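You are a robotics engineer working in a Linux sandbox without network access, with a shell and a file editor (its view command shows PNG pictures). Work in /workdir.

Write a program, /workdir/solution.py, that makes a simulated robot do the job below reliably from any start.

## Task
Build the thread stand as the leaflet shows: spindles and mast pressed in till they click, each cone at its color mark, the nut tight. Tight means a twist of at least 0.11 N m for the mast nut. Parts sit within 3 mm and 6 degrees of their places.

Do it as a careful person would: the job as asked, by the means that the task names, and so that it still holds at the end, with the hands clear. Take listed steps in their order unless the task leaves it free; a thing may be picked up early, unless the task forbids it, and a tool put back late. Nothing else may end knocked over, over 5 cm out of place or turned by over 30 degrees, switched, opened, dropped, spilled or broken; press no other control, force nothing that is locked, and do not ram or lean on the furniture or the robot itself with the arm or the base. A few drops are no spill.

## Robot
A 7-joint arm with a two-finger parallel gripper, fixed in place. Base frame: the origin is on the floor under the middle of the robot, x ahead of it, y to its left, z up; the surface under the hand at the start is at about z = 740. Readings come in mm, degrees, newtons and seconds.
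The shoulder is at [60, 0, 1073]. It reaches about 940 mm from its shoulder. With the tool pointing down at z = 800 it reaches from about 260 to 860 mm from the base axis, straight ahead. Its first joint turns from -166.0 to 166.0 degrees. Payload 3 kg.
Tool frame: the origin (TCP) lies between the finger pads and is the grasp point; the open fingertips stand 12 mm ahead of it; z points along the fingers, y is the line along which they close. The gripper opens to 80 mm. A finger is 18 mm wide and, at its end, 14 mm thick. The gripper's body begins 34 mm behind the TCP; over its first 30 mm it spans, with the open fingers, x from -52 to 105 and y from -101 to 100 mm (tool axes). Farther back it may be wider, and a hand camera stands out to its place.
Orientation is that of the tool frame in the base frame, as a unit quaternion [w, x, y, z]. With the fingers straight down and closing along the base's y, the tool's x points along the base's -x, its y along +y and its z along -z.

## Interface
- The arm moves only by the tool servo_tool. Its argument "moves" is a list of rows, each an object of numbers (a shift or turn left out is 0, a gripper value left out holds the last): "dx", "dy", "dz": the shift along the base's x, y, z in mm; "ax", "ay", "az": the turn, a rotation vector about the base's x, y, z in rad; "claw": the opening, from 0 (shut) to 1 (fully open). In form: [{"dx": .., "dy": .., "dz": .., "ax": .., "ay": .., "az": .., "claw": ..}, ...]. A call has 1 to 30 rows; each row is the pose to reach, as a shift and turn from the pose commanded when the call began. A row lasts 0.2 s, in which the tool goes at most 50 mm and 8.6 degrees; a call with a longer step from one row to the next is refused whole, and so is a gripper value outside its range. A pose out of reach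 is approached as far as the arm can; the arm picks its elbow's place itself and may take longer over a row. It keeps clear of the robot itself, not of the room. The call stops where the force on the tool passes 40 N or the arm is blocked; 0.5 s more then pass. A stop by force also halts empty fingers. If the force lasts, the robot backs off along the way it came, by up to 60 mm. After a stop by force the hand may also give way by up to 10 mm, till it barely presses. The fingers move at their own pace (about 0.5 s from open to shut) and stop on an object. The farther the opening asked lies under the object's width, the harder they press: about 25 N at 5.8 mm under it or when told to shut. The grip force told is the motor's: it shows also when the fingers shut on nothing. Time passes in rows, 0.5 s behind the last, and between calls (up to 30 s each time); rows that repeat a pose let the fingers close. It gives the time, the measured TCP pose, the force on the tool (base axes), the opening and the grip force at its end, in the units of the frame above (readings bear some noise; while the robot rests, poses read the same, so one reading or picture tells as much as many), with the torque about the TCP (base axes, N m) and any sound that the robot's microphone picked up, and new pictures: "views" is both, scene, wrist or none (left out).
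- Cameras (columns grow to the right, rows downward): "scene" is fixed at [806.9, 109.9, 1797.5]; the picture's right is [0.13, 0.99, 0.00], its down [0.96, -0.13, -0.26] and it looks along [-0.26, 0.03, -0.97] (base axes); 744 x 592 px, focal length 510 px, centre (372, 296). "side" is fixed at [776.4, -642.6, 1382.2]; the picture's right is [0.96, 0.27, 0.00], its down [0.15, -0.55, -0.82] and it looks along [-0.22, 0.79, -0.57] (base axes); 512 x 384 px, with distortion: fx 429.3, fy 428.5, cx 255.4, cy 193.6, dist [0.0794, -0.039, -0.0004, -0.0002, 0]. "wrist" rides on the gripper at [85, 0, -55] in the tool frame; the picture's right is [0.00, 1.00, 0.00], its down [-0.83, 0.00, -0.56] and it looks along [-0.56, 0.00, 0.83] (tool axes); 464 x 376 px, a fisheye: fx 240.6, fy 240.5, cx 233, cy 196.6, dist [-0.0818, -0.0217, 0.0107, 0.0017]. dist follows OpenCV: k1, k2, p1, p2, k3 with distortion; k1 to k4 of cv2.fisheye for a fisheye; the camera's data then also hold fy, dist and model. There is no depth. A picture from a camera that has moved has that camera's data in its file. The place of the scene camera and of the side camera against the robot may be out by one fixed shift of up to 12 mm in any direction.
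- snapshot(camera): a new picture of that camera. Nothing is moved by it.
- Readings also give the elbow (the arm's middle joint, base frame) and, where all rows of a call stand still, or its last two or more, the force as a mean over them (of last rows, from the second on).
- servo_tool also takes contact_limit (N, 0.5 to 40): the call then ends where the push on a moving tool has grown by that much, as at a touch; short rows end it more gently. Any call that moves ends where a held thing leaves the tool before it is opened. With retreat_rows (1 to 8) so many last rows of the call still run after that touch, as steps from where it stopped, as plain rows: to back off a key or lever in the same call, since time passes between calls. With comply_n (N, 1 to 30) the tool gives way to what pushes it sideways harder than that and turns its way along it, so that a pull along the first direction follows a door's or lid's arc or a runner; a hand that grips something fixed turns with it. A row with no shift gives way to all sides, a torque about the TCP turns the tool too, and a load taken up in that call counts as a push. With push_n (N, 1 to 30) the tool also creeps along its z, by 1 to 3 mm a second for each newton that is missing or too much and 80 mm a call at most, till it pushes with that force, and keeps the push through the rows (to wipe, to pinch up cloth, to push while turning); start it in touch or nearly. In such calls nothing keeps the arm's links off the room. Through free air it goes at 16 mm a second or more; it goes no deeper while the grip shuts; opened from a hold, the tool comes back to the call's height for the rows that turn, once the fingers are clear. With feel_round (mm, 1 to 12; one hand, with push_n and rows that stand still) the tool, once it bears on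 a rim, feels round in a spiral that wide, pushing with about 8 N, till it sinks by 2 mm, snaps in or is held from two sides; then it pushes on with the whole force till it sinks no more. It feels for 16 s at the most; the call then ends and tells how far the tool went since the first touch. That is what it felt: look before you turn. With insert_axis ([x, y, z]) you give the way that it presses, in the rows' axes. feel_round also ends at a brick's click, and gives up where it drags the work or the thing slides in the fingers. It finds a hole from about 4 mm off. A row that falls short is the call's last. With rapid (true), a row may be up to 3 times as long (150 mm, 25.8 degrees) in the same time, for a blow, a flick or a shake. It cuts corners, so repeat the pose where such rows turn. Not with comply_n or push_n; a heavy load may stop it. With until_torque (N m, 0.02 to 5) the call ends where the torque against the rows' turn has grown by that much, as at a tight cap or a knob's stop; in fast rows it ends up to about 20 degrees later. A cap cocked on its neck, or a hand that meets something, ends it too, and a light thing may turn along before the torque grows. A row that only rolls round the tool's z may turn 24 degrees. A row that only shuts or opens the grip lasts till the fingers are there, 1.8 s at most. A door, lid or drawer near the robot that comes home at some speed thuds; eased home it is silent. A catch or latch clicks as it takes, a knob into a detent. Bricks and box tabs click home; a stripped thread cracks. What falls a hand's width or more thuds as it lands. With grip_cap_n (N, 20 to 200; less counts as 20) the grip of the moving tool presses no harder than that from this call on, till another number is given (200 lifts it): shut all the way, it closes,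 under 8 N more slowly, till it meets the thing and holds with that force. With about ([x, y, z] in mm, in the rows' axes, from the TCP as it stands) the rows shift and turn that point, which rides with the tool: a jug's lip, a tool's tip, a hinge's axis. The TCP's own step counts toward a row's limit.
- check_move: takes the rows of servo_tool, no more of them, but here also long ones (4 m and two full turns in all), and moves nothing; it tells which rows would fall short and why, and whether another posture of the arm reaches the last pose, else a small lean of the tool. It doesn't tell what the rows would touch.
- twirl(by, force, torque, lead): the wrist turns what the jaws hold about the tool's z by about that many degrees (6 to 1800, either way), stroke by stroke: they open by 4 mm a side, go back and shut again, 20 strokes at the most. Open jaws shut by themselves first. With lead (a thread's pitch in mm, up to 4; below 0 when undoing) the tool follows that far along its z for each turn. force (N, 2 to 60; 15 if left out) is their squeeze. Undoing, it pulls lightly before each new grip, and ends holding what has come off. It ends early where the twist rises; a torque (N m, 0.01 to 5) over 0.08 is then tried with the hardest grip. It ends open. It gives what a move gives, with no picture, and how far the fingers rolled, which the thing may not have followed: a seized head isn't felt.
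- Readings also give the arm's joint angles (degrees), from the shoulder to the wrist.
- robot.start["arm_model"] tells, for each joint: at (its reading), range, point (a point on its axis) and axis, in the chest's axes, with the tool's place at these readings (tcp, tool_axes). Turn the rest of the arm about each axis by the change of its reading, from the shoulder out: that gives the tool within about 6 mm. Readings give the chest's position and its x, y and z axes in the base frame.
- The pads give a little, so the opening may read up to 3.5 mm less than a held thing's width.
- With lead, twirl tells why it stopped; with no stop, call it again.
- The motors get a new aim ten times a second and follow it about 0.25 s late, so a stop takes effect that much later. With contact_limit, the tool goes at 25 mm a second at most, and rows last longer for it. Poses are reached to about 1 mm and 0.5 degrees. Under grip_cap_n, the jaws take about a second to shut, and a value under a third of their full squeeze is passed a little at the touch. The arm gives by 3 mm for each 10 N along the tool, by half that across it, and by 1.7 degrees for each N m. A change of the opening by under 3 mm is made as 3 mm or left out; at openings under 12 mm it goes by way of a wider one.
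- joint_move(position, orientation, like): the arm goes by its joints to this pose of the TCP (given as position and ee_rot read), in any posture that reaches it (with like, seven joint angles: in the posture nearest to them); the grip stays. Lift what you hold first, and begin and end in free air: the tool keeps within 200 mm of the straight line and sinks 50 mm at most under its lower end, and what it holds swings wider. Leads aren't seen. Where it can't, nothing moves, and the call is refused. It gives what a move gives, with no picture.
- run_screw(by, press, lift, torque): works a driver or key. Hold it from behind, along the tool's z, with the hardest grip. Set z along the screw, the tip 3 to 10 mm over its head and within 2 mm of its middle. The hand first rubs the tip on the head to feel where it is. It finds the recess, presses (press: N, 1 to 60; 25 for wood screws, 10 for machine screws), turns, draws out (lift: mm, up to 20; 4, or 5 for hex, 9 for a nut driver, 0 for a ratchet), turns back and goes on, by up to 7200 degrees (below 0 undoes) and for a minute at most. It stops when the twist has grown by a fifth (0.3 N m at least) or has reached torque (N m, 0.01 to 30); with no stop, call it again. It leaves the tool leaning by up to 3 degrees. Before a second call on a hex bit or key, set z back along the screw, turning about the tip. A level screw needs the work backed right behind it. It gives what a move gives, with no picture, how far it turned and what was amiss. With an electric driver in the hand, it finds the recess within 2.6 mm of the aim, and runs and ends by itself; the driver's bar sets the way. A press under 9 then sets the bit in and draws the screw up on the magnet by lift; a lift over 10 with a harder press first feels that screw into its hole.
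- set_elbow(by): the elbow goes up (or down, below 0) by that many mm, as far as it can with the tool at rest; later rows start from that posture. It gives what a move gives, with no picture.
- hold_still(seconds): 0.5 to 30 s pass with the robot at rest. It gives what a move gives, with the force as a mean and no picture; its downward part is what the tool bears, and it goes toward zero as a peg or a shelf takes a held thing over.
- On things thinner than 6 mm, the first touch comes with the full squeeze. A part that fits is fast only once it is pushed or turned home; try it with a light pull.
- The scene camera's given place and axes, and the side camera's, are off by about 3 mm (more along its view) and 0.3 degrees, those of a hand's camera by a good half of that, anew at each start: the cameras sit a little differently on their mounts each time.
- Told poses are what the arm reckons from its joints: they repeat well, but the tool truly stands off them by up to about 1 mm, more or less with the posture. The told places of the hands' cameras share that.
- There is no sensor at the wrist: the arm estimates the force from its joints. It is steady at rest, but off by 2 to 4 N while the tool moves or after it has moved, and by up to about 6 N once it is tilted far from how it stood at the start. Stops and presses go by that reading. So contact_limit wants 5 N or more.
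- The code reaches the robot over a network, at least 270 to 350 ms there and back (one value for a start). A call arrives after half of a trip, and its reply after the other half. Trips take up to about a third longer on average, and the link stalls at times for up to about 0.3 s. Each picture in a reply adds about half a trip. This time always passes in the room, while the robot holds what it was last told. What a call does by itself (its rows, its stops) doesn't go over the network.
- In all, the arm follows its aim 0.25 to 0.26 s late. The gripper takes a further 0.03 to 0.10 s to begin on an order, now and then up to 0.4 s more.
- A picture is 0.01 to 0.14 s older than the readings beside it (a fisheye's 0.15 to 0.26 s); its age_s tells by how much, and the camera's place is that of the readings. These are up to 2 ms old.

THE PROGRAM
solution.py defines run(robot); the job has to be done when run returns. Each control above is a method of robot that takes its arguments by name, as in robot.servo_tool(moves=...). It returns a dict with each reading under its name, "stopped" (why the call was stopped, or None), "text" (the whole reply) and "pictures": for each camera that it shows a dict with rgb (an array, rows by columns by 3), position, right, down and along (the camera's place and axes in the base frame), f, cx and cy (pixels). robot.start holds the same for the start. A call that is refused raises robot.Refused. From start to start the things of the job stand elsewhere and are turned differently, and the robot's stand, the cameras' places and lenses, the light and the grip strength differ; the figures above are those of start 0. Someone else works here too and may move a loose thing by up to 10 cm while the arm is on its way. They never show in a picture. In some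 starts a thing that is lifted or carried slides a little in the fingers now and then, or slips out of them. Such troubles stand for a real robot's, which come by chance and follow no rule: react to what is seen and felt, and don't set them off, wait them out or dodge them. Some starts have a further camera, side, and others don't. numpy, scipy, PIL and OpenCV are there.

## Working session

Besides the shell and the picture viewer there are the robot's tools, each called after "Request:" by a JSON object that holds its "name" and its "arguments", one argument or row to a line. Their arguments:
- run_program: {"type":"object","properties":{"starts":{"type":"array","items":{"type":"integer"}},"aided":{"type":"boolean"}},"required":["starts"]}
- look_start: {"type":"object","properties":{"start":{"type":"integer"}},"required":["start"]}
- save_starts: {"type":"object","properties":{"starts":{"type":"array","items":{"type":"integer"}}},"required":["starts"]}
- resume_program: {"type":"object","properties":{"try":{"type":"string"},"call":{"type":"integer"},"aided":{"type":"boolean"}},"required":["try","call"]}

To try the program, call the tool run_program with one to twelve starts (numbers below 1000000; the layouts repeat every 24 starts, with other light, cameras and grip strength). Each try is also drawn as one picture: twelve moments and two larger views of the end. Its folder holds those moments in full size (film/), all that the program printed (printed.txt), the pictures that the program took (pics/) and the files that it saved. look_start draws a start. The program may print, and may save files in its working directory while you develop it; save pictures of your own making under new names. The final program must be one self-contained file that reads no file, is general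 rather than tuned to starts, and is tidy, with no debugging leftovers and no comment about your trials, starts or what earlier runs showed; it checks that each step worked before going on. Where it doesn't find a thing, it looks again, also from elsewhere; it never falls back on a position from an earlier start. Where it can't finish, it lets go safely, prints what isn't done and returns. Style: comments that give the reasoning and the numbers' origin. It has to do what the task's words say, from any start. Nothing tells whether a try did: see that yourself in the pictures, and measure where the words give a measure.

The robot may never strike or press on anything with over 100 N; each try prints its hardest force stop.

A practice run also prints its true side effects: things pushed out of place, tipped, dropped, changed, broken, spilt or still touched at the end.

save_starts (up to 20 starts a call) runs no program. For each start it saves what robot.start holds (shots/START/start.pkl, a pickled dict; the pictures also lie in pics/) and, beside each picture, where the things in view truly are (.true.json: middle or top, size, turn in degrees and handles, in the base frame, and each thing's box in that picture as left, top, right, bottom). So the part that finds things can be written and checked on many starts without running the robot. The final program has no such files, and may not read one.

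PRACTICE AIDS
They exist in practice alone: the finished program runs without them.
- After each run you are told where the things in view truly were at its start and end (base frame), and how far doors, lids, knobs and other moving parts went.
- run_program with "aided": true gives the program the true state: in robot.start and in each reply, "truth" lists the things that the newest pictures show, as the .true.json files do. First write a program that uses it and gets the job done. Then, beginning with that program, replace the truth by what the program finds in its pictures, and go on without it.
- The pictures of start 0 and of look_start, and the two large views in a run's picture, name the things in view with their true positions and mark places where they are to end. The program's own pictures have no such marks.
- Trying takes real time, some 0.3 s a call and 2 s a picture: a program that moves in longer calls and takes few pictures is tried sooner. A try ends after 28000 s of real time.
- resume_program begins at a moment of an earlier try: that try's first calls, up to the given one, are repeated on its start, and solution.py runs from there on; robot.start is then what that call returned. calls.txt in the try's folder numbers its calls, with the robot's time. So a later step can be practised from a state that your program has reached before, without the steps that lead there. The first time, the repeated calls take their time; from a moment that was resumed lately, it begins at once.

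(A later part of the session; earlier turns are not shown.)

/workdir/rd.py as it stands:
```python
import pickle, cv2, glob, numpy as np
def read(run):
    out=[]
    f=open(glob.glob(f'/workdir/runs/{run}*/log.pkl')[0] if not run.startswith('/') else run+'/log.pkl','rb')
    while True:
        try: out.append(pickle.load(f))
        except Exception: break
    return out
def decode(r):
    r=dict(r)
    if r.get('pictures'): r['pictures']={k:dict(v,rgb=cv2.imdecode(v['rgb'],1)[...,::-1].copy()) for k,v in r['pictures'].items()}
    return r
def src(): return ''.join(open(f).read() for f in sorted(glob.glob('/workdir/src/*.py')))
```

```bash
cd /workdir; cat src/i_job.py src/z_run.py
```

```text
# ---------------------------------------------------------------------------- the job

def seats_for(colours):
    """The parts' seats in the leaflet's order."""
    spindles = [Part.standing(SPINDLE, hole - HOLE_DEPTH * UP) for hole in SPINDLE_HOLES]
    lower = Part.standing(LOWER_MAST, MAST_HOLE - HOLE_DEPTH * UP)
    upper = Part.standing(UPPER_MAST, lower.point(LOWER_MAST.height - HOLE_DEPTH))
    shoulder = upper.point(116)

    def on_spindles(kinds, height):
        return [Seat(Part.standing(kind, hole + height * UP), spindle)
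                for kind, hole, spindle in zip(kinds, SPINDLE_HOLES, spindles)]

    return [*map(Seat, spindles[::-1]),     # the far hole first: none is carried over another
            *on_spindles([PAD] * 4, 0),
            *on_spindles([HOLDER] * 4, PAD.height + 1),
            Seat(lower),
            *on_spindles([CONES[colour] for colour in colours], PAD.height + 1),
            Seat(upper, lower),
            Seat(Bar(shoulder + BAR.height / 2 * UP), upper),
            Seat(Part.standing(NUT, shoulder + BAR.height * UP), upper)]


def askew(seen, seat):
    """By how much the bar is turned from its seat; its ends are alike."""
    return wrap(2 * bearing(seen.pose.axes[:, 0] @ seat.part.pose.axes)) / 2


def is_home(seen, seat):
    """Down within the 3 mm that the task allows and the bar square within half of its 6 degrees.

    A picture may be out by another 0.6 mm.
    """
    return (seen.middle[2] - seat.part.middle[2] < 3.6
            and (seat.kind is not BAR or abs(askew(seen, seat)) < 3))


class Job:
    """The leaflet's steps."""

    TRIES = 20      # for one part; freeing a fallen one and standing it up takes up to six

    def __init__(self, robot):
        self.robot = robot
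        self.arm = Arm(robot)
        self.space = Space(self.arm)
        self.eyes = Eyes(self.space)
        self.hands = Hands(self.space, self.eyes)
        self.seats = []
        self.lost = None        # a part that has gone missing, at its last known place
        self.have_lain = set()  # the kinds of which a part was picked up lying
        self.on_nut = None      # the hand's pose when it last let go of the nut

    @property
    def left(self):
        """The seats that are still empty."""
        return [seat for seat in self.seats if seat.part not in self.space.built]

    def seat_of(self, kind):
        return next(seat for seat in self.seats if seat.kind is kind)

    def run(self):
        try:
            self.prepare()
            self.build()
            print("The thread stand is built.")
        except Exception as trouble:        # whatever it is, the hand still has to let go safely
            print(f"Stopped: {trouble}.")
            names = [seat.kind.name for seat in self.left] if self.seats else ["all parts"]
            if names:
                print(f"Not fitted: {', '.join(names)}.")
        self.withdraw()

    def prepare(self):
        self.eyes.find_kit(self.robot.start["pictures"]["scene"])
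        self.seats = seats_for(self.eyes.read_marks())
        self.space.stand = [seat.part for seat in self.seats]
        self.eyes.take_stock()
        # The hand fits between the leaflet and the base only while the base is bare, so the
        # bar is picked up early and waits on the table. Failing that, it is pushed out later.
        with suppress(Hopeless):
            self.attempt(self.seat_of(BAR), self.park)

    def build(self):
        """Fills the seats, then looks the stand over and mends what has come undone meanwhile."""
        for _ in range(3):
            for seat in self.left:
                self.attempt(seat, self.fit)
                self.space.built.append(seat.part)
            self.square_bar()
            self.check_spindles()
            if not self.left:
                return
        raise Failed("parts keep coming off the stand")

    def check_spindles(self):
        """Empties the seats on the spindles that have lost their parts, and looks for those."""
        for cone in map(self.seat_of, CONES.values()):
            # What is under a part that is in its place can't have come off.
            for seat in [seat for seat in self.seats[::-1] if seat.onto is cone.onto]:
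                if self.eyes.at_seat(seat) is not None:
                    break
                print(f"{seat.kind.name}: it has come off its spindle")
                self.space.built.remove(seat.part)
        for seat in self.left[::-1]:
            self.eyes.search(seat.kind, seat.part)
        self.hands.placeable.cache_clear()      # there is less room now than the first time

    def attempt(self, seat, action):
        """Takes a part for the seat and runs the action with it, till that succeeds."""
        space, failures = self.space, 0
        space.snags = []
        for count in range(self.TRIES):
            try:
                if self.lost is not None and self.find_lost(seat):
                    return
                # A hold gets two tries, but one on foam, which gives way in the fingers, only one.
                spent = failures >= (1 if seat.kind is PAD else 2)
                if space.load is not None and (spent or space.load.kind is not seat.kind):
                    failures = 0
                    self.hands.set_down(well_held=not spent)
                if space.load is None:
                    failures = 0
                    self.fetch(seat, first=count == 0)
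                if space.load is not None and action(seat):
                    return
            except Hopeless:
                raise
            except Failed as trouble:
                print(f"{seat.kind.name}: {trouble}")
                failures += 1
                self.recover(trouble)
        raise Hopeless(f"the {seat.kind.name} could not be fitted")

    def find_lost(self, seat):
        """Looks for the lost part. True if it has slid down its rod into the seat by itself."""
        lost, seen = self.lost, None
        if (lost.kind is seat.kind and not seat.kind.rod and seat.onto in self.space.built
                and length((lost.middle - seat.part.middle)[:2]) < 60):
            seen = self.eyes.at_seat(seat, from_here=False)
        if seen is None:
            self.eyes.search(lost.kind, lost)       # if it isn't found now, then when it is needed
        elif seat.kind is NUT or not is_home(seen, seat):
            self.space.loose.append(seen)
        self.lost = None
        return seen is not None and seen not in self.space.loose

    def fetch(self, seat, first):
        """Takes a part for the seat, or makes room for that.

        It is the easiest one, which leaves more room for the rest. But one that has just
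        fallen on or near the stand goes first, as it may lie in the way.
        """
        def effort(part):
            options = self.hands.grasps(part, grip_point(part), seat)
            return next(self.space.ranked(options, part.kind.width + 12, part), [99])[0]

        if not (any(part.kind is seat.kind for part in self.space.loose)
                or self.eyes.search(seat.kind)):
            raise Hopeless(f"no {seat.kind.name} is to be seen")
        parts = [part for part in self.space.loose if part.kind is seat.kind]
        self.space.unwind()
        in_the_way = not first and inside(BASE_AREA, parts[-1].middle, 80)
        part = parts[-1] if in_the_way else min(parts, key=effort)
        if part.tilt > 35:
            self.have_lain.add(part.kind)
        try:
            self.hands.take(part, seat)
        except Blocked as blocked:
            self.hands.make_room(blocked.part)

    def recover(self, trouble):
        """Gets the hand clear after a step that failed."""
        arm, space = self.arm, self.space
        space.snags.append(arm.pose)
        if isinstance(trouble, Lost):
            self.lost = trouble.part
        if isinstance(trouble, Slipped) and space.load and not self.hands.clamp(space.load.kind):
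            self.lost, space.load = space.load.moved(arm.pose), None
            arm.grip(self.hands.width + 20)
        arm.follow(line(arm.aim, arm.pose.shifted(40 * UP), 10))

    def park(self, _):
        self.hands.set_down()
        return True

    def fit(self, seat):
        """Puts the held part in its seat. False if it had to be set down for a better hold."""
        brought = self.hands.bring(seat)
        if brought is None:
            self.hands.set_down()
            return False
        goal, short = brought
        if seat.kind.rod:
            self.press_in(seat, goal)
        elif seat.kind is NUT:
            self.screw_on(seat, goal)
        else:
            self.slip_on(seat, goal.shifted(short * UP))
        return True

    def press_in(self, seat, goal):
        """Presses a spindle or mast into its hole till it clicks."""
        arm, space = self.arm, self.space
        from_side = abs(slant_of(space.load, np.eye(3))) > 60
        clicked = self.hands.into_hole(goal)
        # The catch takes up to 25 N, for which the arm gives by 8 mm. Held from the side, a rod
        # slides through the fingertips at 20 N, so then it is only stood on the catch.
        for push, speed in [(7, 3)] if from_side else [(28, 3), (32, 1)]:
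            if not clicked:
                more = max(push - max(arm.reply["force"][2], 0), 7)     # on top of the present push
                arm.feel(arm.aim.shifted(-(max(arm.above(goal), 0) + 11) * UP), more, speed)
                clicked = arm.clicked
        if not clicked and from_side and arm.above(goal) < -8:
            raise Failed("it has passed beside its hole")
        if (not (clicked or from_side) and arm.above(goal) < 3
                and seat.kind in self.have_lain - {LOWER_MAST}):
            # Its ends look much alike, but only the foot takes the catch.
            space.load = flipped(space.load)
            raise Failed("it went all the way in without a click, so it is upside down")
        self.hands.let_go()
        if not clicked:
            raise Lost("it has not clicked yet and needs a new hold from above", seat.part)

    def slip_on(self, seat, goal):
        """Threads a pad, holder, cone or the bar on its rod and sees that it is down."""
        arm = self.arm
        # The rod has to widen the hole of a pinched pad, which would only tip if it felt round.
        down = arm.lower(goal, 9 if seat.kind is PAD else 6, 4, 5)
        if not down and seat.kind is not PAD:
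            arm.feel_round(8)
            down = arm.lower(arm.aim.at_height(goal.origin[2]), 9, 5)
        if not down:
            raise Failed("it did not go on")
        self.hands.let_go()
        seen = self.eyes.at_seat(seat)
        if seen is None:
            raise Lost("it is not on its rod", seat.part)
        if not is_home(seen, seat):
            self.space.loose.append(seen)
            raise Failed("it does not sit right")

    def screw_on(self, seat, goal):
        """Sets the nut on the stud, whose thread begins 2.5 mm down, and tightens it."""
        if not self.arm.lower(goal, 6, seat.entry - 1.5, 3):
            self.arm.feel_round(6)
        self.tighten(seat)

    def tighten(self, seat):
        """Turns the nut between the fingers till it holds the torque, and sees that it is down."""
        for again in range(3):
            if again:       # its thread may have taken, so it is not lifted off
                self.return_to_nut()
            tight, self.on_nut = self.run_down(seat), self.arm.aim
            self.hands.let_go()
            seen = self.eyes.at_seat(seat)
            if seen is None:
                raise Lost("the nut is not on the stud", seat.part)
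            if tight and is_home(seen, seat):
                return
        raise Hopeless("the nut does not get tight")

    def run_down(self, seat):
        """Turns the nut, which takes six turns of 1 mm pitch. True once it holds the torque."""
        arm, start, lowest = self.arm, self.arm.aim, seat.part.point(NUT.grip)[2]
        for turns in range(0, 10, 2):
            if turns:       # twirl drifts by a millimetre, and the bar is just under the fingertips
                plumb = Pose(start.origin, hand_down(heading_and_lean(arm.aim.axes)[0]))
                arm.go(plumb.at_height(max(start.origin[2] - turns, lowest)))
            # A stroke is half a turn. If the last joint hasn't that much left, twirl may swing
            # the elbow instead and lose its height, so the open hand is wound back first.
            back = arm.angles[6] - (np.degrees(arm.joints.high[6]) - 225)
            if back > 35:
                arm.grip(NUT.width + 12)
                arm.circle(arm.aim.origin, back, Arm.FAST)
            # 0.15 N m leaves a margin over the 0.11 asked for.
            reply = arm.note(self.robot.twirl(by=720, force=15, torque=0.15, lead=1.0))
            arm.aim = arm.pose
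            if "rose to the torque" in reply["text"]:
                return True
        return False

    def return_to_nut(self):
        self.hands.width = NUT.width
        self.space.travel(self.on_nut.shifted(30 * UP), NUT.width + 12)
        self.arm.feel(self.on_nut, 6)

    def square_bar(self):
        """Sees that the bar is square to the base; if not, eases the nut and turns it back."""
        arm, bar, nut = self.arm, self.seat_of(BAR), self.seat_of(NUT)
        for tries_left in (2, 1, 0):
            seen = self.eyes.at_seat(bar)
            if seen is not None and is_home(seen, bar):
                return
            if seen is None or not tries_left:
                raise Failed("the guide bar is not square to the base")
            print(f"guide bar: it has turned by {askew(seen, bar):.0f} degrees")
            self.return_to_nut()
            self.hands.clamp(NUT)
            arm.circle(arm.aim.origin, 70)
            self.hands.let_go()
            seen = self.eyes.at_seat(bar) or seen       # the nut may have taken it along
            self.hands.swing_bar(bar.part, askew(seen, bar))
            self.return_to_nut()
            self.tighten(nut)

    def withdraw(self):
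        """Sets down what is still held and takes the hand up and away from the stand."""
        arm, space = self.arm, self.space
        if space.load is not None:
            with suppress(Failed):
                self.hands.set_down()
        try:
            if space.load is not None:      # no spot was found: onto whatever is under it
                arm.feel(arm.aim.at_height(TABLE), 6)
                self.hands.let_go()
            if not space.unwind():
                space.travel(space.resting_pose())
        except Failed as trouble:
            print(f"The hand could not withdraw: {trouble}.")


def run(robot):
    Job(robot).run()
```

```bash
cd /workdir; cat show.py; ls runs/054_start178/pics | sed -n '1,3p'; grep -n "^\[45[5-9]\|^\[46[0-9]\|^\[47[0-7]" runs/054_start178/log.txt | cut -c1-260
```

```text
"""show.py out cols run:n0:n1 ... -> montage of logged wrist pictures"""
import sys
from rd import *
ims=[]
for spec in sys.argv[3:]:
    run,a,b=spec.split(':'); pic=None
    for name,kw,r in read(run):
        if name=='snapshot' and 'wrist' in r['pictures']: pic=r
        if name=='tag' and kw['name']=='look' and int(a)<=kw['n']<=int(b):
            im=decode(pic)['pictures']['wrist']['rgb'][...,::-1].copy(); cv2.putText(im,f"{run[-3:]}:{kw['n']}",(3,15),0,0.5,(0,255,255),1); ims.append(im)
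c=int(sys.argv[2]); ims+=[ims[0]*0]*(-len(ims)%c)
cv2.imwrite(sys.argv[1],np.vstack([np.hstack(ims[i:i+c]) for i in range(0,len(ims),c)]))
000_scene.json
000_scene.png
000_side.json
176:[455 t700] brought yellow cone ('head 150 lean 0', 'goal z', np.float64(867.0), 'short', 0, 'off', array([-0.3,  0.3]))
177:[456 t704]     servo_tool {'contact_limit': 6} z 867.1 F [ 1.2  0.9 -2.8] op 39.9 []
178:[459 t707] at_seat yellow cone 0.5 L 0.89 true-est [-0.2  0.3  0. ] T0
179:[459 t707] BUILT yellow cone 
181:[464 t713] look_at green cone [235.9 -55.4 802.5] T0.0/136 L 0.95 was [-0.7 -0.1 -0.9] true-est [-0.6  0.5 -0.5] T0
182:[468 t717] look_again green cone [235.7 -55.6 802.8] T0.0/134 L 0.86 was [ 0.2  0.2 -0.3] true-est [-0.4  0.7 -0.8] T0
183:[472 t722]     servo_tool {'contact_limit': 7} z 837.2 F [-0.6  3.4 -0.8] op 60.0 []
184:[474 t726]     servo_tool {} z 862.0 F [ 0.1  1.4 -4.2] op 41.4 ['heard: thud']
185:[474 t726] TOOK green cone head 120 lean 0 slant 0 op 41.4 43.0 load [ 0.2 -0.   0.6]
186:[477 t731] check_load green cone L 0.86 -> 0.86 shift [0. 0. 0.] foot [0. 0. 0.] turn [ 0. -0. -0.] true-est [-0.6  0.3 -0. ] T0
```

```bash
cd /workdir; cat src/f_space.py
```

```text
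# ---------------------------------------------------------------------------- room to move

CAMERA = np.array([85.0, 0.0, -55.0])       # the hand camera's place in the tool's frame


@lru_cache(maxsize=None)
def hand_skin(opening):
    """Points on the fingers and on the rest of the hand, closer together than a rod is thick."""
    fingers, body, camera = hand_blocks(opening)
    rest = np.vstack([block.skin(7.5) for block in body + camera])
    return np.vstack([block.skin(5) for block in fingers]), rest[rest[:, 2] > -119]


def alike(pose, other):
    return (length(pose.origin - other.origin) < 100
            and length(turn_between(pose.axes, other.axes)) < 20)


class NoView(Failed):
    """The hand camera can't be brought to see a place."""


class Relief:
    """For each place on the table, the height of the tallest thing within a margin of it."""

    STEP, CORNER, SIZE = 4.0, np.array([-800, -700]), np.array([400, 300])

    def __init__(self, things, margin):
        heights = floor_under(self.CORNER + self.STEP * np.moveaxis(np.indices(self.SIZE), 0, 2))
        points = np.vstack([thing.skin(self.STEP) for thing in things])
        np.maximum.at(heights, self.cells(points), points[:, 2])
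        self.heights = cv2.dilate(heights.astype(np.float32), disc(margin / self.STEP))

    def cells(self, points):
        index = np.rint((points[:, :2] - self.CORNER) / self.STEP).astype(int)
        return tuple(np.clip(index, 0, self.SIZE - 1).T)

    def rise_for(self, points):
        """How far the points have to rise to be over everything."""
        return float((self.heights[self.cells(points)] - points[:, 2]).max())


class Space:
    """What stands where, and the moves that keep the hand and its load clear of it."""

    REACHED_HEIGHT = 980.0      # up to here the hand can rise from every pose that is chosen

    def __init__(self, arm):
        self.arm = arm
        self.floors, self.leaflet, on_board = fixtures()
        self.fixed = [self.leaflet, *on_board]
        self.base = Base(Base.PLACE)
        self.stand = []         # the parts as they are to sit on the base
        self.loose, self.built = [], []     # parts that lie about, and those in their seats
        self.load = None        # what the hand holds, in the tool's frame
        self.snags = []         # poses of the hand in which the step in work has gone wrong

    def covers(self, but=None):
        """What may hide a part or be in its way."""
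        return self.fixed + [part for part in self.loose + self.built if part is not but]

    def including(self, part):
        """The same space, but with a seat taken in which the part may or may not be."""
        space = copy(self)
        space.built = [*self.built, part]
        return space

    def move_stand(self, motion):
        for thing in [self.base, self.floors[2], *self.stand]:
            thing.pose = motion @ thing.pose

    def room(self, pose, opening, taken=None, floors=True):
        """The hand's clearance from what stands about; below 0 where it can't go.

        Only the fingers may come close to the floors (table, board, base) and to the thing
        that is to be taken.
        """
        fingers, rest = (pose.out(points) for points in hand_skin(round(opening)))
        wrist = pose.origin - np.outer(np.arange(125, 260, 25), pose.axes[:, 2])
        # The hand comes from above, so nothing of it can get under the mounted bar.
        others = self.covers(taken) + [Block((-130, 130, -12, 12, -230, 0), part.pose)
                                       for part in self.built if part.kind is BAR]
        near = self.floors + [taken] * (taken is not None)
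        if floors and (clearance(fingers, near, 1) < 0.6 or clearance(rest, near, 3) < 2.5):
            return -1.0
        room = clearance(fingers, others, 30) - 1.5
        if room > 0:
            room = clearance(rest, others, room + 3) - 3
        return min(room, clearance(wrist, others + self.floors, 90) - 52)

    def ranked(self, options, opening, taken=None, rise=0):
        """Yields the options (cost, pose, ...) that the arm can take, best first.

        The pose has to be in reach from above, too. Less than 20 mm of room adds to the cost,
        and so does each snag in a like pose, so that a step isn't tried the same way forever.
        """
        options = [(cost + 10 * sum(alike(pose, snag) for snag in self.snags), pose, *more)
                   for cost, pose, *more in options]
        options, waiting = sorted(options, key=lambda option: option[0]), []
        for first in range(0, len(options), 40):
            some = options[first:first + 40]
            poses = [option[1].at_height(max(z, option[1].origin[2] + up))
                     for option in some
                     for z, up in ((0, 0), (870, rise), (self.REACHED_HEIGHT, rise))]
            reached, forearms = self.arm.reaches(poses)
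            for i, option in enumerate(some):
                while waiting and waiting[0][0] <= option[0]:
                    yield heapq.heappop(waiting)[2]
                if not reached[3 * i:3 * i + 3].all():
                    continue
                room = min(self.room(option[1], opening, taken),
                           clearance(forearms[3 * i], self.floors + self.covers(), 100) - 70)
                if room > 0:
                    crowding = 6 * max(0.0, 1 - room / 20) ** 2
                    heapq.heappush(waiting, (option[0] + crowding, first + i, option))
        while waiting:
            yield heapq.heappop(waiting)[2]

    def best(self, options, opening, taken=None, rise=0):
        """The best option that the robot confirms it can get to from here, or None."""
        for may_unwind in (True, False):
            option = None
            for option in islice(self.ranked(options, opening, taken, rise), 10):
                if self.can_get_to(option[1], opening, rise):
                    return option
            # What the model reaches but the robot doesn't, the plain posture may bring in reach.
            if not (option and may_unwind and self.unwind(by=25)):
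                break
        return None

    def can_get_to(self, pose, opening, rise):
        path = self.route(pose.shifted(rise * UP), opening)
        return bool(path) and self.arm.could_follow(path + [pose])

    def resting_pose(self, away=400, twist=0, aside=0):
        """A pose high over the table, the fingers down, at an angle from the arm's direction."""
        shoulder = self.arm.shoulder
        side = bearing(self.arm.aim.origin - shoulder) + aside
        return Pose(shoulder + away * compass(side), hand_down(side + twist)).at_height(1120)

    def clear_pole(self):
        """Frees an arm that can't swing to the kit because the robot's own pole is in between.

        The hand backs away round the shoulder till a move of the joints finds a way past.
        """
        arm = self.arm
        to_kit = wrap(bearing(-arm.shoulder) - bearing(arm.aim.origin - arm.shoulder))
        goal = self.resting_pose(450, aside=to_kit)
        if arm.could_follow(arc(arm.aim, goal, arm.shoulder, Arm.FAST)):
            return
        for steps_left in (4, 3, 2, 1, 0):
            with suppress(arm.robot.Refused):
                arm.go_by_joints(goal)
                return
            back = arc(arm.aim, self.resting_pose(500, aside=-25 * np.sign(to_kit)),
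                       arm.shoulder, Arm.CAREFUL)
            if not (steps_left and arm.could_follow(back)):
                return
            arm.move(back)

    def unwind(self, by=70):
        """If the arm is wound up, rises and frees it by a move of the joints. True if it did."""
        arm = self.arm
        if not arm.wound_up(by):
            return False
        rises = (line(arm.aim, arm.aim.at_height(z), Arm.CAREFUL)
                 for z in np.arange(1100, arm.aim.origin[2], -50))
        arm.follow(next(filter(arm.could_follow, rises), []))

        def room_to(goal):
            return min(self.room(pose, arm.opening) for pose in arm.joint_path(goal)[1:])

        goals = [self.resting_pose(*way) for way in product((400, 500, 330), (0, 60, 120, -60))]
        goals = [goal for goal in goals if room_to(goal) > 0]
        for goal in sorted(goals, key=room_to, reverse=True):
            with suppress(arm.robot.Refused):
                arm.go_by_joints(goal)
                return True
        return False

    def turning_cost(self, pose):
        """A small cost for turning the hand far, or near to the end of its last joint."""
        twist, now = (posture(p, self.arm.shoulder)[0] for p in (pose, self.arm.aim))
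        return abs(twist - now) / 200 + (abs(twist - 45) / 130) ** 4

    def ascent(self, pose, z):
        """Corners of the way from a pose up to a height; the stretched arm is drawn in on top."""
        top = pose.at_height(max(z, pose.origin[2]))
        if top.origin[2] <= max(self.REACHED_HEIGHT, pose.origin[2]):
            return [pose, top]
        inward = unit((self.arm.shoulder - top.origin) * [1, 1, 0])
        tops = [top.shifted(inward * step) for step in (0, 30, 60, 100, 150)]
        drawn_in = self.arm.reaches(tops)[0].argmax()
        bend = pose.at_height(max(self.REACHED_HEIGHT, pose.origin[2]))
        return [pose, bend, tops[drawn_in]] if drawn_in else [pose, top]

    def route(self, goal, opening):
        """Rows that lead to the goal, or None."""
        return (self.load and self.low_route(goal, opening)) or self.high_route(goal, opening)

    def low_route(self, goal, opening):
        """Rows that carry the load low over open ground, where a slip does the least harm."""
        start, shoulder = self.arm.aim, self.arm.shoulder
        relief, load = Relief(self.covers(), 14), self.load.skin(8)
        wrist = Block((-45, 45, -45, 45, -260, -120)).skin(15)
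        points = np.vstack([*hand_skin(round(opening)), wrist, load])
        a, b = start.origin, goal.origin
        first, last = posture(start, shoulder), posture(goal, shoulder)
        ways = [np.array([a, b])] + [
            np.array([a, [a[0] + share * (b[0] - a[0]), lane, 0], [b[0], lane, 0], b])
            for lane, share in product((-127, -170, -205, -240), (0, 0.35, 0.7))]
        routes = []
        for corners in ways:
            marks = np.r_[0, np.linalg.norm(np.diff(corners[:, :2], axis=0), axis=1).cumsum()]
            shares = np.linspace(0, 1, int(max(marks[-1] / 9, length(last - first) / 4)) + 2)
            x, y = (np.interp(shares * marks[-1], marks, corners[:, k]) for k in (0, 1))
            poses = [pose_in(first + share * (last - first), np.array([*place, 0]), shoulder)
                     for share, *place in zip(shares, x, y)]
            # 18 mm leave room for the load to slide in the fingers.
            z = np.array([relief.rise_for(pose.out(points)) + 18 for pose in poses])
            z[0], z[-1] = max(z[0], a[2]), max(z[-1], b[2])
            # It skips short dips, and climbs by two in one at most so that it cuts no corners.
            z = grey_closing(z, 11, mode="nearest")
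            z = (z - 2 * max(marks[-1], 40) * abs(shares[:, None] - shares)).max(axis=1)
            poses = [start, *map(Pose.at_height, poses, z), goal]
            routes.append((fall_risk(poses, load), poses))
        for _, poses in sorted(routes, key=lambda route: route[0])[:5]:
            rows = [*line(start, poses[1], 28), *chain(poses[1:-1], 28), *line(poses[-2], goal, 20)]
            if self.arm.reaches(rows)[0].all():
                return rows
        return None

    def high_route(self, goal, opening):
        """Rows that go up, swing across at the least safe height and come down at the goal."""
        start, shoulder = self.arm.aim, self.arm.shoulder
        load = self.load.skin(8) if self.load is not None else None
        speed = Arm.FAST if load is None else 0.8 * Arm.FAST
        z = min(max(start.origin[2], goal.origin[2]), self.REACHED_HEIGHT)
        if length((goal.origin - start.origin)[:2]) > 130:
            # Loose things may have been moved since they were seen; the tallest is a cone.
            points = np.vstack([*hand_skin(round(opening)), *[load] * (load is not None)])
            hanging = max(-(points @ pose.axes[2]).min() for pose in (start, goal))
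            z = max(z, BOARD + CONES["red"].height + 20 + hanging)
        for z in np.arange(z, 1200, 20):
            up, down = self.ascent(start, z), self.ascent(goal, z)[::-1]
            across = up[1:] + arc(up[-1], down[0], shoulder, 22) + down[:-1]
            if all(self.room(pose, opening, floors=False) > 12
                   and (load is None or clearance(pose.out(load), self.covers(), 16) > 15)
                   for pose in across):
                legs = [*[line(a, b, speed) for a, b in zip(up, up[1:])],
                        arc(up[-1], down[0], shoulder, speed),
                        *[line(a, b, 0.7 * speed) for a, b in zip(down, down[1:])]]
                return [pose for leg in legs for pose in leg]
        return None

    def travel(self, goal, opening=None):
        path = self.route(goal, self.arm.opening if opening is None else opening)
        if path is None:
            raise Failed("no clear way for the hand")
        self.arm.move(path, opening)

    def view_of(self, target, distance, heading, slant=10.0):
        """Takes a picture of the target from as near to this way as the arm can.

        The slant is that of the line of sight, from straight down toward the heading.
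        """
        options = []
        for turned, tilt, more, farther in product(
                (0, 20, -20, 45, -45, 90, -90, 135, -135, 180), (0, 20, -20, 40), (0, 15, 30),
                (0, 50, 110)):
            # The camera sees from just behind the tool's z to 55 degrees ahead of it.
            if -4 <= slant + more - tilt <= 46:
                axes, angle = hand_down(heading + turned, tilt), np.radians(slant + more)
                eye = target + (distance + farther) * (
                    np.cos(angle) * UP - np.sin(angle) * compass(heading + turned))
                options.append((abs(turned) / 30 + abs(tilt) / 12 + more / 15 + farther / 40,
                                Pose(eye - axes @ CAMERA, axes)))
        option = self.best(options, self.arm.opening)
        if option is None:
            raise NoView("there is no place to look from")
        self.travel(option[1])
        return self.arm.look()


def fall_risk(poses, load):
    """A measure of how badly a load could fall on its way through the poses.

    The height of the fall counts, most over the stand. So do the table's edge and the narrow
    gap between the base and the leaflet, where the hand could hardly get at it.
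    """
    lowest = np.array([points[points[:, 2].argmin()] for points in (p.out(load) for p in poses)])
    fall = (lowest[:, 2] - floor_under(lowest)) * np.where(inside(BASE_AREA, lowest, 15), 3, 1)
    harm = (40 + fall + 120 * inside((-220, 220, -100, 200), lowest)
            + 120 * ~inside(TABLE_AREA, lowest, -80))
    return harm[1:] @ np.linalg.norm(np.diff([pose.origin for pose in poses], axis=0), axis=1)
```

```bash
cd /workdir; cat > /tmp/p.py <<'E'
from rd import *
import numpy as np
np.set_printoptions(precision=1,suppress=True,linewidth=200)
n=0
for name,kw,r in read('054_start178'):
    if name=='tag': continue
    n+=1
    if 452<=n<=479 and isinstance(r,dict):
        tr=[(t['name'],np.round(t.get('middle',t.get('top')),0).tolist()) for t in r.get('truth',[]) if 'yellow' in t['name']]
        print(n,name,{k:v for k,v in kw.items() if k!='moves'},len(kw.get('moves',[])),r.get('position'),r.get('joint angles'),r.get('force'),r.get('opening'),r.get('stopped'),tr, 'thud' in r.get('text',''))
E
timeout 200 python3 - < /tmp/p.py; python3 show.py v/a.png 3 054_start178:454:482
```

```text
452 state {'n': 225, 'kit': (array([379.6, 571.8,   0. ]), array([[ 1., -0.,  0.],
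       [ 0.,  1.,  0.],
       [ 0.,  0.,  1.]])), 'mount': array([-0.1,  1.9,  0.5, -0.2,  0.1, -0. ]), 'white': array([173.5, 168.7, 155.3], dtype=float32), 'aim': (array([-112.5, -127. ,  879.5]), array([[ 0.7, -0.7,  0. ],
       [-0.7, -0.7, -0. ],
       [ 0. , -0. , -1. ]])), 'things': [('lower mast', array([-224.7,   -9.7,  808.8]), array([[ 1., -0., -0.],
       [ 0.,  1., -0.],
       [ 0.,  0.,  1.]])), ('upper mast', array([-184.7,   -9.7,  817.2]), array([[ 1., -0.,  0.],
       [ 0.,  1., -0.],
       [-0.,  0.,  1.]])), ('red cone', array([ 235. , -160.3,  802.3]), array([[ 1.,  0., -0.],
       [-0.,  1.,  0.],
       [ 0., -0.,  1.]])), ('yellow cone', array([ 363.2, -179.2,  801.9]), array([[ 1., -0.,  0.],
       [ 0.,  1.,  0.],
       [-0., -0.,  1.]])), ('green cone', array([235.2, -55.5, 801.6]), array([[ 1.,  0., -0.],
       [-0.,  1.,  0.],
       [ 0., -0.,  1.]])), ('blue cone', array([380.2, -49.5, 802.2]), array([[ 1.,  0.,  0.],
       [-0.,  1.,  0.],
       [-0., -0.,  1.]])), ('foam pad', array([-360.9, -254.7,  753.5]), array([[ 1., -0., -0.],
       [ 0.,  1.,  0.],
       [ 0., -0.,  1.]])), ('foam pad', array([-323.8,  -54.7,  752.9]), array([[ 1., -0., -0.],
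       [ 0.,  1., -0.],
       [ 0.,  0.,  1.]])), ('foam pad', array([-248.2, -226. ,  753.7]), array([[ 1., -0., -0.],
       [ 0.,  1.,  0.],
       [ 0., -0.,  1.]])), ('foam pad', array([-262.7, -127.6,  752.8]), array([[ 1.,  0.,  0.],
       [-0.,  1., -0.],
       [-0.,  0.,  1.]])), ('nut', array([ 156. , -228.2,  757.3]), array([[ 1., -0., -0.],
       [ 0.,  1.,  0.],
       [ 0., -0.,  1.]])), ('cone holder', array([-274.6, -303.2,  763.5]), array([[ 1. , -0. , -0. ],
       [-0. ,  1. , -0.3],
       [ 0. ,  0.3,  1. ]])), ('cone holder', array([  61.8, -222.9,  768.5]), array([[ 1., -0., -0.],
       [ 0.,  1., -0.],
       [ 0.,  0.,  1.]])), ('cone holder', array([ 273.9, -261.1,  768. ]), array([[ 1., -0.,  0.],
       [ 0.,  1., -0.],
       [-0.,  0.,  1.]])), ('cone holder', array([-179.2, -303.5,  759.4]), array([[ 1., -0.,  0.],
       [ 0.,  1.,  0.],
       [-0., -0.,  1.]])), ('guide bar', array([-499.7,  -69.3,  744. ]), array([[ 0.,  1.,  0.],
       [-1.,  0.,  0.],
       [ 0.,  0.,  1.]]))], 'width': 52.0, 'load': None, 'nleft': 16, 'lost': None, 'squash': None} 0 None None None None None [] FalseAttributeError: 'NoneType' object has no attribute 'rint'

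The above exception was the direct cause of the following exception:

Traceback (most recent call last):
  File "<stdin>", line 9, in <module>
TypeError: loop of ufunc does not support argument 0 of type NoneType which has no callable rint method
```

View /workdir/v/a.png

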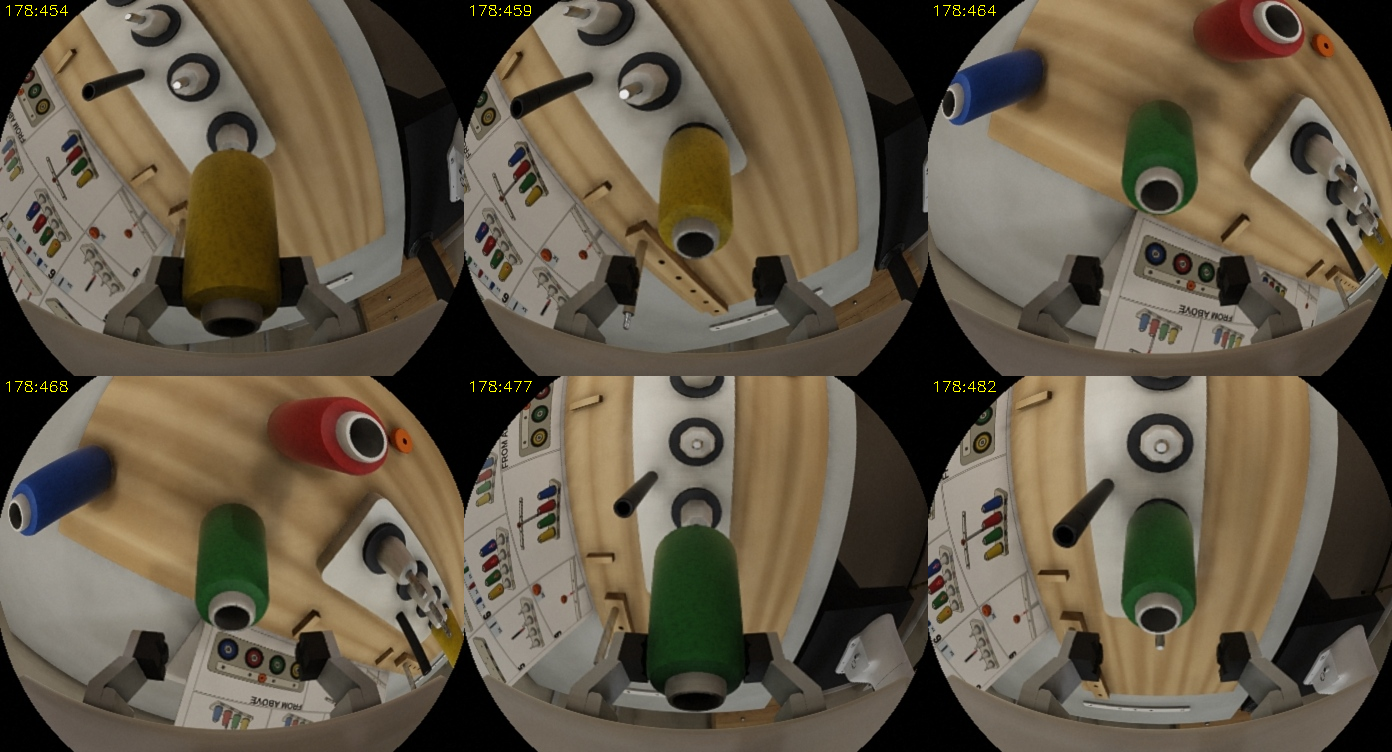

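```bash
cd /workdir; cat > /tmp/p.py <<'E'
from rd import *
import numpy as np
np.set_printoptions(precision=1,suppress=True,linewidth=200)
for name,kw,r in read('054_start178'):
    if name in('tag','state') or not isinstance(r,dict): continue
    if 699<=r.get('time',0)<=733:
        tr=[{k:v for k,v in t.items() if k not in('box','size','boxes')} for t in r.get('truth',[]) if 'yellow' in t['name']]
        print(r['time'],name,{k:v for k,v in kw.items() if k!='moves'},len(kw.get('moves',[])),r.get('position'),r.get('elbow'),r.get('force'),r.get('opening'),r.get('stopped'),str(tr)[:200] if name=='snapshot' else '', 'thud' in r.get('text',''))
E
timeout 200 python3 - < /tmp/p.py
```

```text
699.6 servo_tool {} 3 [267.0, 444.9, 937.8] [117.0, 76.1, 1385.0] [0.1, 1.3, -1.4] 39.9 None  False
703.8 servo_tool {'contact_limit': 6} 17 [267.1, 445.0, 867.1] [193.0, 92.0, 1357.0] [1.2, 0.9, -2.8] 39.9 None  False
705.4 servo_tool {} 3 [267.1, 445.0, 867.3] [193.0, 92.0, 1357.0] [1.1, 0.8, -2.4] 53.1 None  False
707.2 servo_tool {} 5 [266.7, 445.2, 911.9] [151.9, 78.8, 1376.0] [0.9, 1.6, -3.8] 53.1 None  False
713.3 servo_tool {} 12 [605.1, 534.0, 893.7] [313.8, 165.9, 1192.9] [-0.7, 1.9, 0.0] 53.1 None  False
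716.6 servo_tool {} 4 [615.3, 516.5, 882.7] [319.0, 157.0, 1195.2] [-0.3, 3.5, -1.8] 60.0 None  False
719.4 servo_tool {} 2 [615.3, 516.5, 882.8] [319.0, 157.0, 1195.2] [-0.3, 3.6, -1.6] 60.0 None  False
722.4 servo_tool {'contact_limit': 7} 10 [614.9, 516.3, 837.2] [325.0, 162.0, 1174.0] [-0.6, 3.4, -0.8] 60.0 None  False
724.3 servo_tool {} 2 [615.0, 516.3, 837.4] [325.0, 162.0, 1174.0] [-0.1, 3.7, -1.7] 41.4 None  False
725.9 servo_tool {} 4 [615.2, 516.4, 862.0] [322.0, 158.9, 1185.8] [0.1, 1.4, -4.2] 41.4 None  True
731.2 servo_tool {} 19 [342.5, 444.6, 953.6] [171.0, 63.0, 1374.1] [0.4, 2.2, -4.2] 41.4 None  False
```

```bash
cd /workdir; cat src/g_eyes.py
```

```text
# ---------------------------------------------------------------------------- finding things

class Lost(Failed):
    """A part is not where it was thought to be."""

    def __init__(self, why, part):
        super().__init__(why)
        self.part = part


def around(part, reach):
    """The area of the table within reach of a part."""
    low, high = (np.repeat(Eyes.WHOLE_TABLE[i::2], 2) for i in (0, 1))
    return np.clip(np.repeat(part.middle[:2], 2) + reach * np.array([-1, 1, -1, 1]), low, high)


class Eyes:
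    """Finds the kit and its parts, and keeps the picture of the table up to date."""

    # Points that the hand camera looks at to cover the board and the table round it.
    SURVEY = ((330, -40), (330, -220), (110, -260), (-110, -260), (-330, -230), (-330, -10))
    GROUND = (-540, 540, -365, 130)
    # A part that fell may also be behind the base, or have rolled far.
    GAP = ((-110, -20), (110, -20))
    RIM = ((-480, -200), (-400, 170), (400, 170), (480, -200))
    WHOLE_TABLE = (-555, 555, -365, 330)
    # Ways to look at a seat from the front: distance, heading and slant.
    FRONT = ((170, 90, 45), (170, 45, 35))

    def __init__(self, space):
        self.space, self.arm = space, space.arm
        self.earlier = []       # pictures from before anything was moved
        self.mirages = []       # what looked like a part, but wasn't one to the fingers
        self.doubted = []       # parts that seemed to be where the hand can't get at them

    def find_kit(self, scene):
        """Sets the kit's frame: roughly from the scene camera, then from the base's holes."""
        arm = self.arm
        for aside in (50, -100, None):
            kit, quality = kit_in_scene(View(scene))
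            if quality > 0.4:
                arm.set_frame(kit)
                self.space.clear_pole()
                if self.calibrate_on_base():
                    return
            if aside is not None:
                # The arm may have hidden the board: swing it away, high up, and look again.
                goal = self.space.resting_pose(420, aside=aside)
                arm.go(arm.aim.at_height(goal.origin[2]), Arm.FAST)
                arm.move(arc(arm.aim, goal, arm.shoulder, Arm.FAST))
                scene = arm.look("scene").picture
        raise Failed("the stand's base is not to be seen")

    def calibrate_on_base(self):
        """Looks at the base's five holes from several sides. False if they aren't there."""
        arm, sightings = self.arm, []
        middle = BASE_HOLES.mean(axis=0)
        for distance, heading, slant in ((270, 90, 15), (190, 160, 20), (170, 90, 35),
                                         (170, 90, 5), (190, 20, 20), (200, -60, 15)):
            view = self.space.view_of(middle, distance, heading, slant)
            found = dark_holes(view, (-190, 190, -190, -30), BASE, 8.5)
            pairs = match_holes(found, BASE_HOLES, 5.0)
            if len(pairs) >= (4 if sightings else 5):
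                sightings.append((view.picture, [i for i, _ in pairs],
                                  view.project(np.array([point for _, point in pairs]))))
                kit, arm.mount, error = calibrate(sightings, arm.kit)
                arm.set_frame(kit)
            elif not sightings and distance < 200:
                return False
        return len(sightings) >= 3 and error < 1.0

    def read_marks(self):
        """The colours of the marks on the base's front, in the order of the spindle holes."""
        top = np.array([[x, y, BASE] for x in range(-130, 131, 20) for y in (-145, -105)], float)
        patch = np.array([[x, 0, z] for x in (-6, -3, 0, 3, 6) for z in (-12.5, -11, -9.5)])
        for heading, slant in ((90, 45), (70, 55), (110, 35)):
            view = self.space.view_of(np.array([0, BASE_AREA[2], 760.0]), 200, heading, slant)
            # The base's top is white, which gives the camera's colour cast.
            view.white = self.arm.white = np.median(view.colours(view.project(top)), axis=0)
            share = {(colour, i): view.has_colour(colour, patch + [x, BASE_AREA[2], BASE]).mean()
                     for colour in CONES for i, x in enumerate(SPINDLE_HOLES[:, 0])}
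            order = max(permutations(CONES),
                        key=lambda way: sum(share[colour, i] for i, colour in enumerate(way)))
            if sum(share[colour, i] > 0.4 for i, colour in enumerate(order)) >= 3:
                return order
        raise Failed("the colour marks can't be read")

    def find_rods(self):
        """Looks along the rack for the spindles and masts. Gives the views."""
        views = [self.space.view_of(np.array([x, -10, 820.0]), 170, heading, 30)
                 for x, heading in ((-345, 90), (-225, 70))]
        for mouth in RACK_HOLES:
            rod, score = max((rod_in_hole(views, kind, mouth, self.space.fixed)
                              for kind in (SPINDLE, LOWER_MAST, UPPER_MAST)), key=lambda t: t[1])
            if score > ROD_SEEN:
                self.space.loose.append(rod)
        return views

    def take_stock(self):
        """Finds the loose parts. The pictures are kept, to tell later what is new in a place."""
        views = self.find_rods()
        behind_base = self.space.view_of(np.array([0, 0, 769.0]), 170, 90, 15)
        self.space.loose += self.new_parts([behind_base], (-200, 200, -100, 40), BAR)
        views += self.survey(self.SURVEY, 90)
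        for kind, count in {**dict.fromkeys(CONES.values(), 1), PAD: 4, NUT: 1, HOLDER: 4}.items():
            self.space.loose += self.new_parts(views, self.GROUND, kind, count)
        self.earlier += [behind_base, *views]

    def survey(self, places, heading):
        views = []
        for x, y in places:
            with suppress(NoView):      # a far corner may be out of reach
                views.append(self.space.view_of(np.array([x, y, 760.0]), 260, heading, 12))
        return views

    def new_parts(self, views, area, kind, count=1, mistaken=()):
        """Up to so many parts of a kind that the views show and that aren't known yet."""
        known = self.space.floors[2:] + self.space.covers()
        if kind is BAR:
            return find_bar(views, area, known)
        known += [*self.mirages, *mistaken]
        if not kind.rod:
            return find_round_parts(views, kind, area, known, count)
        # A rod that slips over a hole drops back into it.
        sockets = [part.point(part.kind.height) for part in self.space.built
                   if part.kind is LOWER_MAST]
        tried = [rod_in_hole(views, kind, mouth, known)
                 for mouth in (*RACK_HOLES, *BASE_HOLES, *sockets)
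                 if clearance(mouth[None] + 10 * UP, known, 3) > 2]
        rod, score = max(tried, key=lambda pair: pair[1])
        if score > ROD_SEEN:
            return [rod]
        return find_fallen_rod(views, kind, area, known, self.earlier)

    def review(self, views, area):
        """Finds the loose parts again that a falling one has knocked aside."""
        space = self.space
        for part in [p for p in space.loose if inside(area, p.middle) and not p.kind.rod]:
            near, covers = nearest_views(views, part.middle), space.covers(part)
            if near and slide(near, part, 4, covers)[1] < ROD_SEEN:
                found = ([] if part.kind is BAR else
                         find_round_parts(views, part.kind, around(part, 90), covers, 1))
                # Unless it is plainly seen somewhere else, it may only be hidden.
                for seen in found:
                    if likeness(nearest_views(views, seen.middle), seen, covers)[0] > SURE:
                        self.renew(part, seen)

    def sweeps(self, lost):
        """Yields pictures and their area: round a lost part's last place, then the whole table."""
        if lost is not None:
            space, views, place = self.space, [], np.r_[lost.middle[:2], 765]
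            ways = [(place, 220, *way) for way in ((90, 5), (45, 28), (135, 28))]
            if lost.kind is UPPER_MAST:     # in the lower mast it would stand as high as the hand
                mast = next(part for part in space.stand if part.kind is UPPER_MAST)
                space = space.including(mast)
                ways += [(mast.middle, *way) for way in self.FRONT]
            for way in ways:
                with suppress(NoView):
                    views.append(space.view_of(*way))
            yield views, around(lost, 190)
        yield self.survey(self.SURVEY + self.GAP, 90), self.WHOLE_TABLE
        yield self.survey(self.SURVEY + self.GAP + self.RIM, 30), self.WHOLE_TABLE

    def search(self, kind, lost=None):
        """Looks for one more part of a kind to add to the loose ones. False if there is none."""
        for views, area in self.sweeps(lost):
            self.follow_board(views)
            mistaken = []
            while views and len(mistaken) < 4:
                found = self.new_parts(views, area, kind, 1, mistaken)
                if not found:
                    break
                if self.is_real(found[0]):
                    self.review(views, area)
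                    return True
                mistaken += found
        return False

    def follow_board(self, views):
        """Moves the kit's frame along with the board if that has been dragged."""
        space = self.space
        motion = dragged(views, Board(Board.PLACE), space.covers())
        if motion is not None:
            self.arm.set_frame(self.arm.kit @ motion)
            off_board = [part for part in space.loose if not inside(BOARD_AREA, part.middle)]
            hands = [block for view in views for block in view.hand]
            for thing in [space.leaflet, *off_board, *views, *hands]:
                thing.pose = motion.inverse() @ thing.pose
            space.move_stand(Base(Base.PLACE).pose @ space.base.pose.inverse())

    def follow_base(self, view, part):
        """Moves the seats along with the base, which feeling for a hole can drag.

        The part is the one in work, which hides some of it.
        """
        motion = dragged([view], self.space.base, [*self.space.covers(), part])
        if motion is not None:
            self.space.move_stand(motion)

    def is_real(self, part):
        """Takes a close look at what seems to be a part, and keeps it if it is one."""
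        self.space.loose.append(part)
        try:
            part, views = self.look_at(part, 90)
            if is_double(part, views, self.space.covers(part)):
                self.forget(part)
        except (Lost, NoView):
            self.space.loose = [other for other in self.space.loose if other is not part]
            return False
        if part.kind.rod and part.tilt > 35:
            self.renew(part, right_way_round(views, part, self.space.covers(part)))
        return True

    def forget(self, part, why="it isn't where it was last seen"):
        self.space.loose.remove(part)
        raise Lost(why, part)

    def doubt(self, part):
        """Notes a part that the hand can't get at. If nothing moves it, it is taken for none."""
        if sum(length(part.middle - other.middle) < 12 for other in self.doubted) >= 2:
            self.mirages.append(part)
        self.doubted.append(part)

    def renew(self, part, seen):
        self.space.loose[self.space.loose.index(part)] = seen
        return seen

    def look_at(self, part, heading):
        """Looks down on a part from close by. Gives the part as it is now, and the views."""
        kind, lying = part.kind, part.tilt > 35
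        if kind.rod and lying:      # from both sides, which gives its height and shows its ends
            ways = [(120, bearing(part.axis) + side, 22) for side in (90, -90)]
        else:       # what is tall shows only its top from straight above
            slant = 5 if lying or kind.height < 60 else 20 if kind.rod else 30
            ways = [(170 if kind is BAR else 130, heading, slant)]
        target = part.middle if lying else part.point(kind.grip)
        views = [self.space.view_of(target, *way) for way in ways]
        seen, score = follow_up(views, part, self.space.covers(part))
        if kind.rod and lying:      # its outline is faint, but it has to stand out from the floor
            share = colour_share(views, seen)
            there = share > 0.55 and score + 0.5 * share > 0.72
        else:
            there = score > (ROD_SEEN if kind.rod else SEEN)
        if not there:
            self.forget(part)
        return self.renew(part, seen), views

    def look_again(self, part, views):
        """Checks from where the hand is that the part is still there, and fits it to all views."""
        view, covers = self.arm.look(), self.space.covers(part)
        # The first picture has told its direction better than its distance.
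        sight = unit(part.middle - views[0].pose.origin)
        seen = slide([*views, view], part, 9, covers, (sight,))[0]
        if slide([view], seen, 5, covers)[1] < ROD_SEEN * (0.7 if part.kind.rod else 1):
            self.forget(part)
        return self.renew(part, settle([*views, view], seen, covers)[0])

    def check_load(self):
        """Measures how the held part sits in the fingers. Gives the view, and the part in it."""
        view = self.arm.look()
        seen = hold_in(view, self.space.load.moved(view.tool), self.space.covers())
        self.space.load = seen.moved(view.tool.inverse())
        return view, seen

    def at_seat(self, seat, from_here=True):
        """The part as it is seen on its rod, whether down or stuck, or None.

        If a look from where the hand is doesn't show it down, two from the front follow.
        """
        covers, seen, space = self.space.covers(seat.part), None, self.space.including(seat.part)
        for way in (None,) * from_here + self.FRONT:
            view = self.arm.look() if way is None else space.view_of(seat.part.middle, *way)
            self.follow_base(view, seat.part)
            if seat.kind is BAR and way is not None:        # it may have turned about the stud
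                turned, score = settle([view], bar_about(view, seat.part.point(BAR.height)), covers)
                if score > SEEN:
                    return turned
            down, score = slide([view], seat.part, 4, covers, ways=(UP,))
            stuck, stuck_score = slide([view], seat.part.shifted(seat.entry / 2 * UP),
                                       seat.entry / 2 + 2, covers, ways=(UP,))
            if stuck_score > max(SEEN, score + 0.1):
                seen = stuck
            elif score > ROD_SEEN and colour_share([view], down) > 0.3:
                return down
        return seen
```

```bash
cd /workdir; for s in 181 183 186; do echo == $s; grep -n "upper mast" runs/054_start$s/log.txt | cut -c1-210 | tail -14; tail -4 runs/054_start$s/printed.txt | cut -c1-200; done
```

```text
== 181
219:[580 t927] noted upper mast []
220:[613 t1006] noted upper mast [' [-250.9   -1.7  772.9] T90.0/-1 ']
221:[619 t1050] look_at FAILED Lost it isn't where it was last seen upper mast [-250.9   -1.7  772.9] T90.0/-1
222:[619 t1050] noted upper mast []
224:[643 t1113] noted upper mast [' [-240.9   -3.   772.9] T90.0/-0 ']
225:[649 t1156] look_at FAILED Lost it isn't where it was last seen upper mast [-240.9   -3.   772.9] T90.0/-0
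226:[649 t1156] noted upper mast [' [-229.9   -5.8  784.4] T90.0/-1 ']
227:[655 t1200] look_at FAILED Lost it isn't where it was last seen upper mast [-229.9   -5.8  784.4] T90.0/-1
228:[655 t1200] noted upper mast []
229:[689 t1284] noted upper mast [' [-247.8   -1.5  772.9] T90.0/-1 ']
230:[695 t1328] look_at FAILED Lost it isn't where it was last seen upper mast [-247.8   -1.5  772.9] T90.0/-1
231:[695 t1328] noted upper mast []
233:[695 t1328] Stopped: no upper mast is to be seen.
234:[695 t1328] Not fitted: upper mast, guide bar, nut.
drops holder mast | Stopped: no upper mast is to be seen. Not fitted: upper mast, guide bar, nut. time 1366 real 1888
== 183
370:[923 t1609] upper mast: the hand has met something
373:[926 t1614] upper mast: the arm was stopped: stopped in row 6: the force on the tool passed its limit at 46 N (the readings are from after the stop); the commanded pose is now the measured one
374:[931 t1620] check_load upper mast L 0.17 -> 0.47 shift [ 4.8 -0.3 17.5] foot [-49.1   0.4  20.8] turn [ -0.4 -29.8  -0.9] 
375:[934 t1624] check_load upper mast L 0.4 -> 0.54 shift [-4.2  0.1 23.3] foot [-1.8  0.3 23.8] turn [-0.1  1.3  0. ] 
376:[937 t1626] check_load upper mast L 0.36 -> 0.69 shift [-3.  -0.1  3. ] foot [-12.6  -0.5   0.8] turn [ 0.1 -5.4  0.6] 
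377:[938 t1629] brought upper mast ('head 119 lean 15', 'goal z', np.float64(993.7), 'short', 0, 'off', array([ 0.2, -0.2]))
383:[944 t1641] upper mast: it has not clicked yet and needs a new hold from above
384:[960 t1662] noted upper mast []
385:[984 t1720] noted upper mast []
386:[1020 t1799] noted upper mast []
388:[1044 t1857] noted upper mast []
389:[1080 t1936] noted upper mast []
391:[1080 t1936] Stopped: no upper mast is to be seen.
392:[1080 t1936] Not fitted: upper mast, guide bar, nut.
drops spindle mast mast cone cone | Stopped: no upper mast is to be seen. Not fitted: upper mast, guide bar, nut. time 1970 real 2510
== 186
470:[1319 t2982] noted upper mast []
471:[1343 t3044] noted upper mast [' [-47.3 -29.8 766.4] T90.0/172 ']
472:[1350 t3091] look_at upper mast [-41.6 -30.2 754.9] T90.0/172 L 0.34 was [-5.6  0.4 11.5] 
473:[1350 t3091] SEARCH upper mast [-41.6 -30.2 754.9] T90.0/172
474:[1350 t3091] take FAILED Blocked the hand can't get at it upper mast [-41.6 -30.2 754.9] T90.0/172
476:[1356 t3135] make_room FAILED Lost it was pushed out of a tight place upper mast [-41.6 -30.2 754.9] T90.0/172
477:[1356 t3135] upper mast: it was pushed out of a tight place
478:[1372 t3158] noted upper mast []
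479:[1396 t3218] noted upper mast []
480:[1433 t3303] noted upper mast []
482:[1458 t3364] noted upper mast []
483:[1495 t3448] noted upper mast []
485:[1495 t3448] Stopped: no upper mast is to be seen.
486:[1495 t3448] Not fitted: upper mast, guide bar, nut.
drops bar bar spindle spindle spindle holder mast | Stopped: no upper mast is to be seen. Not fitted: upper mast, guide bar, nut. time 3489 real 4150
```

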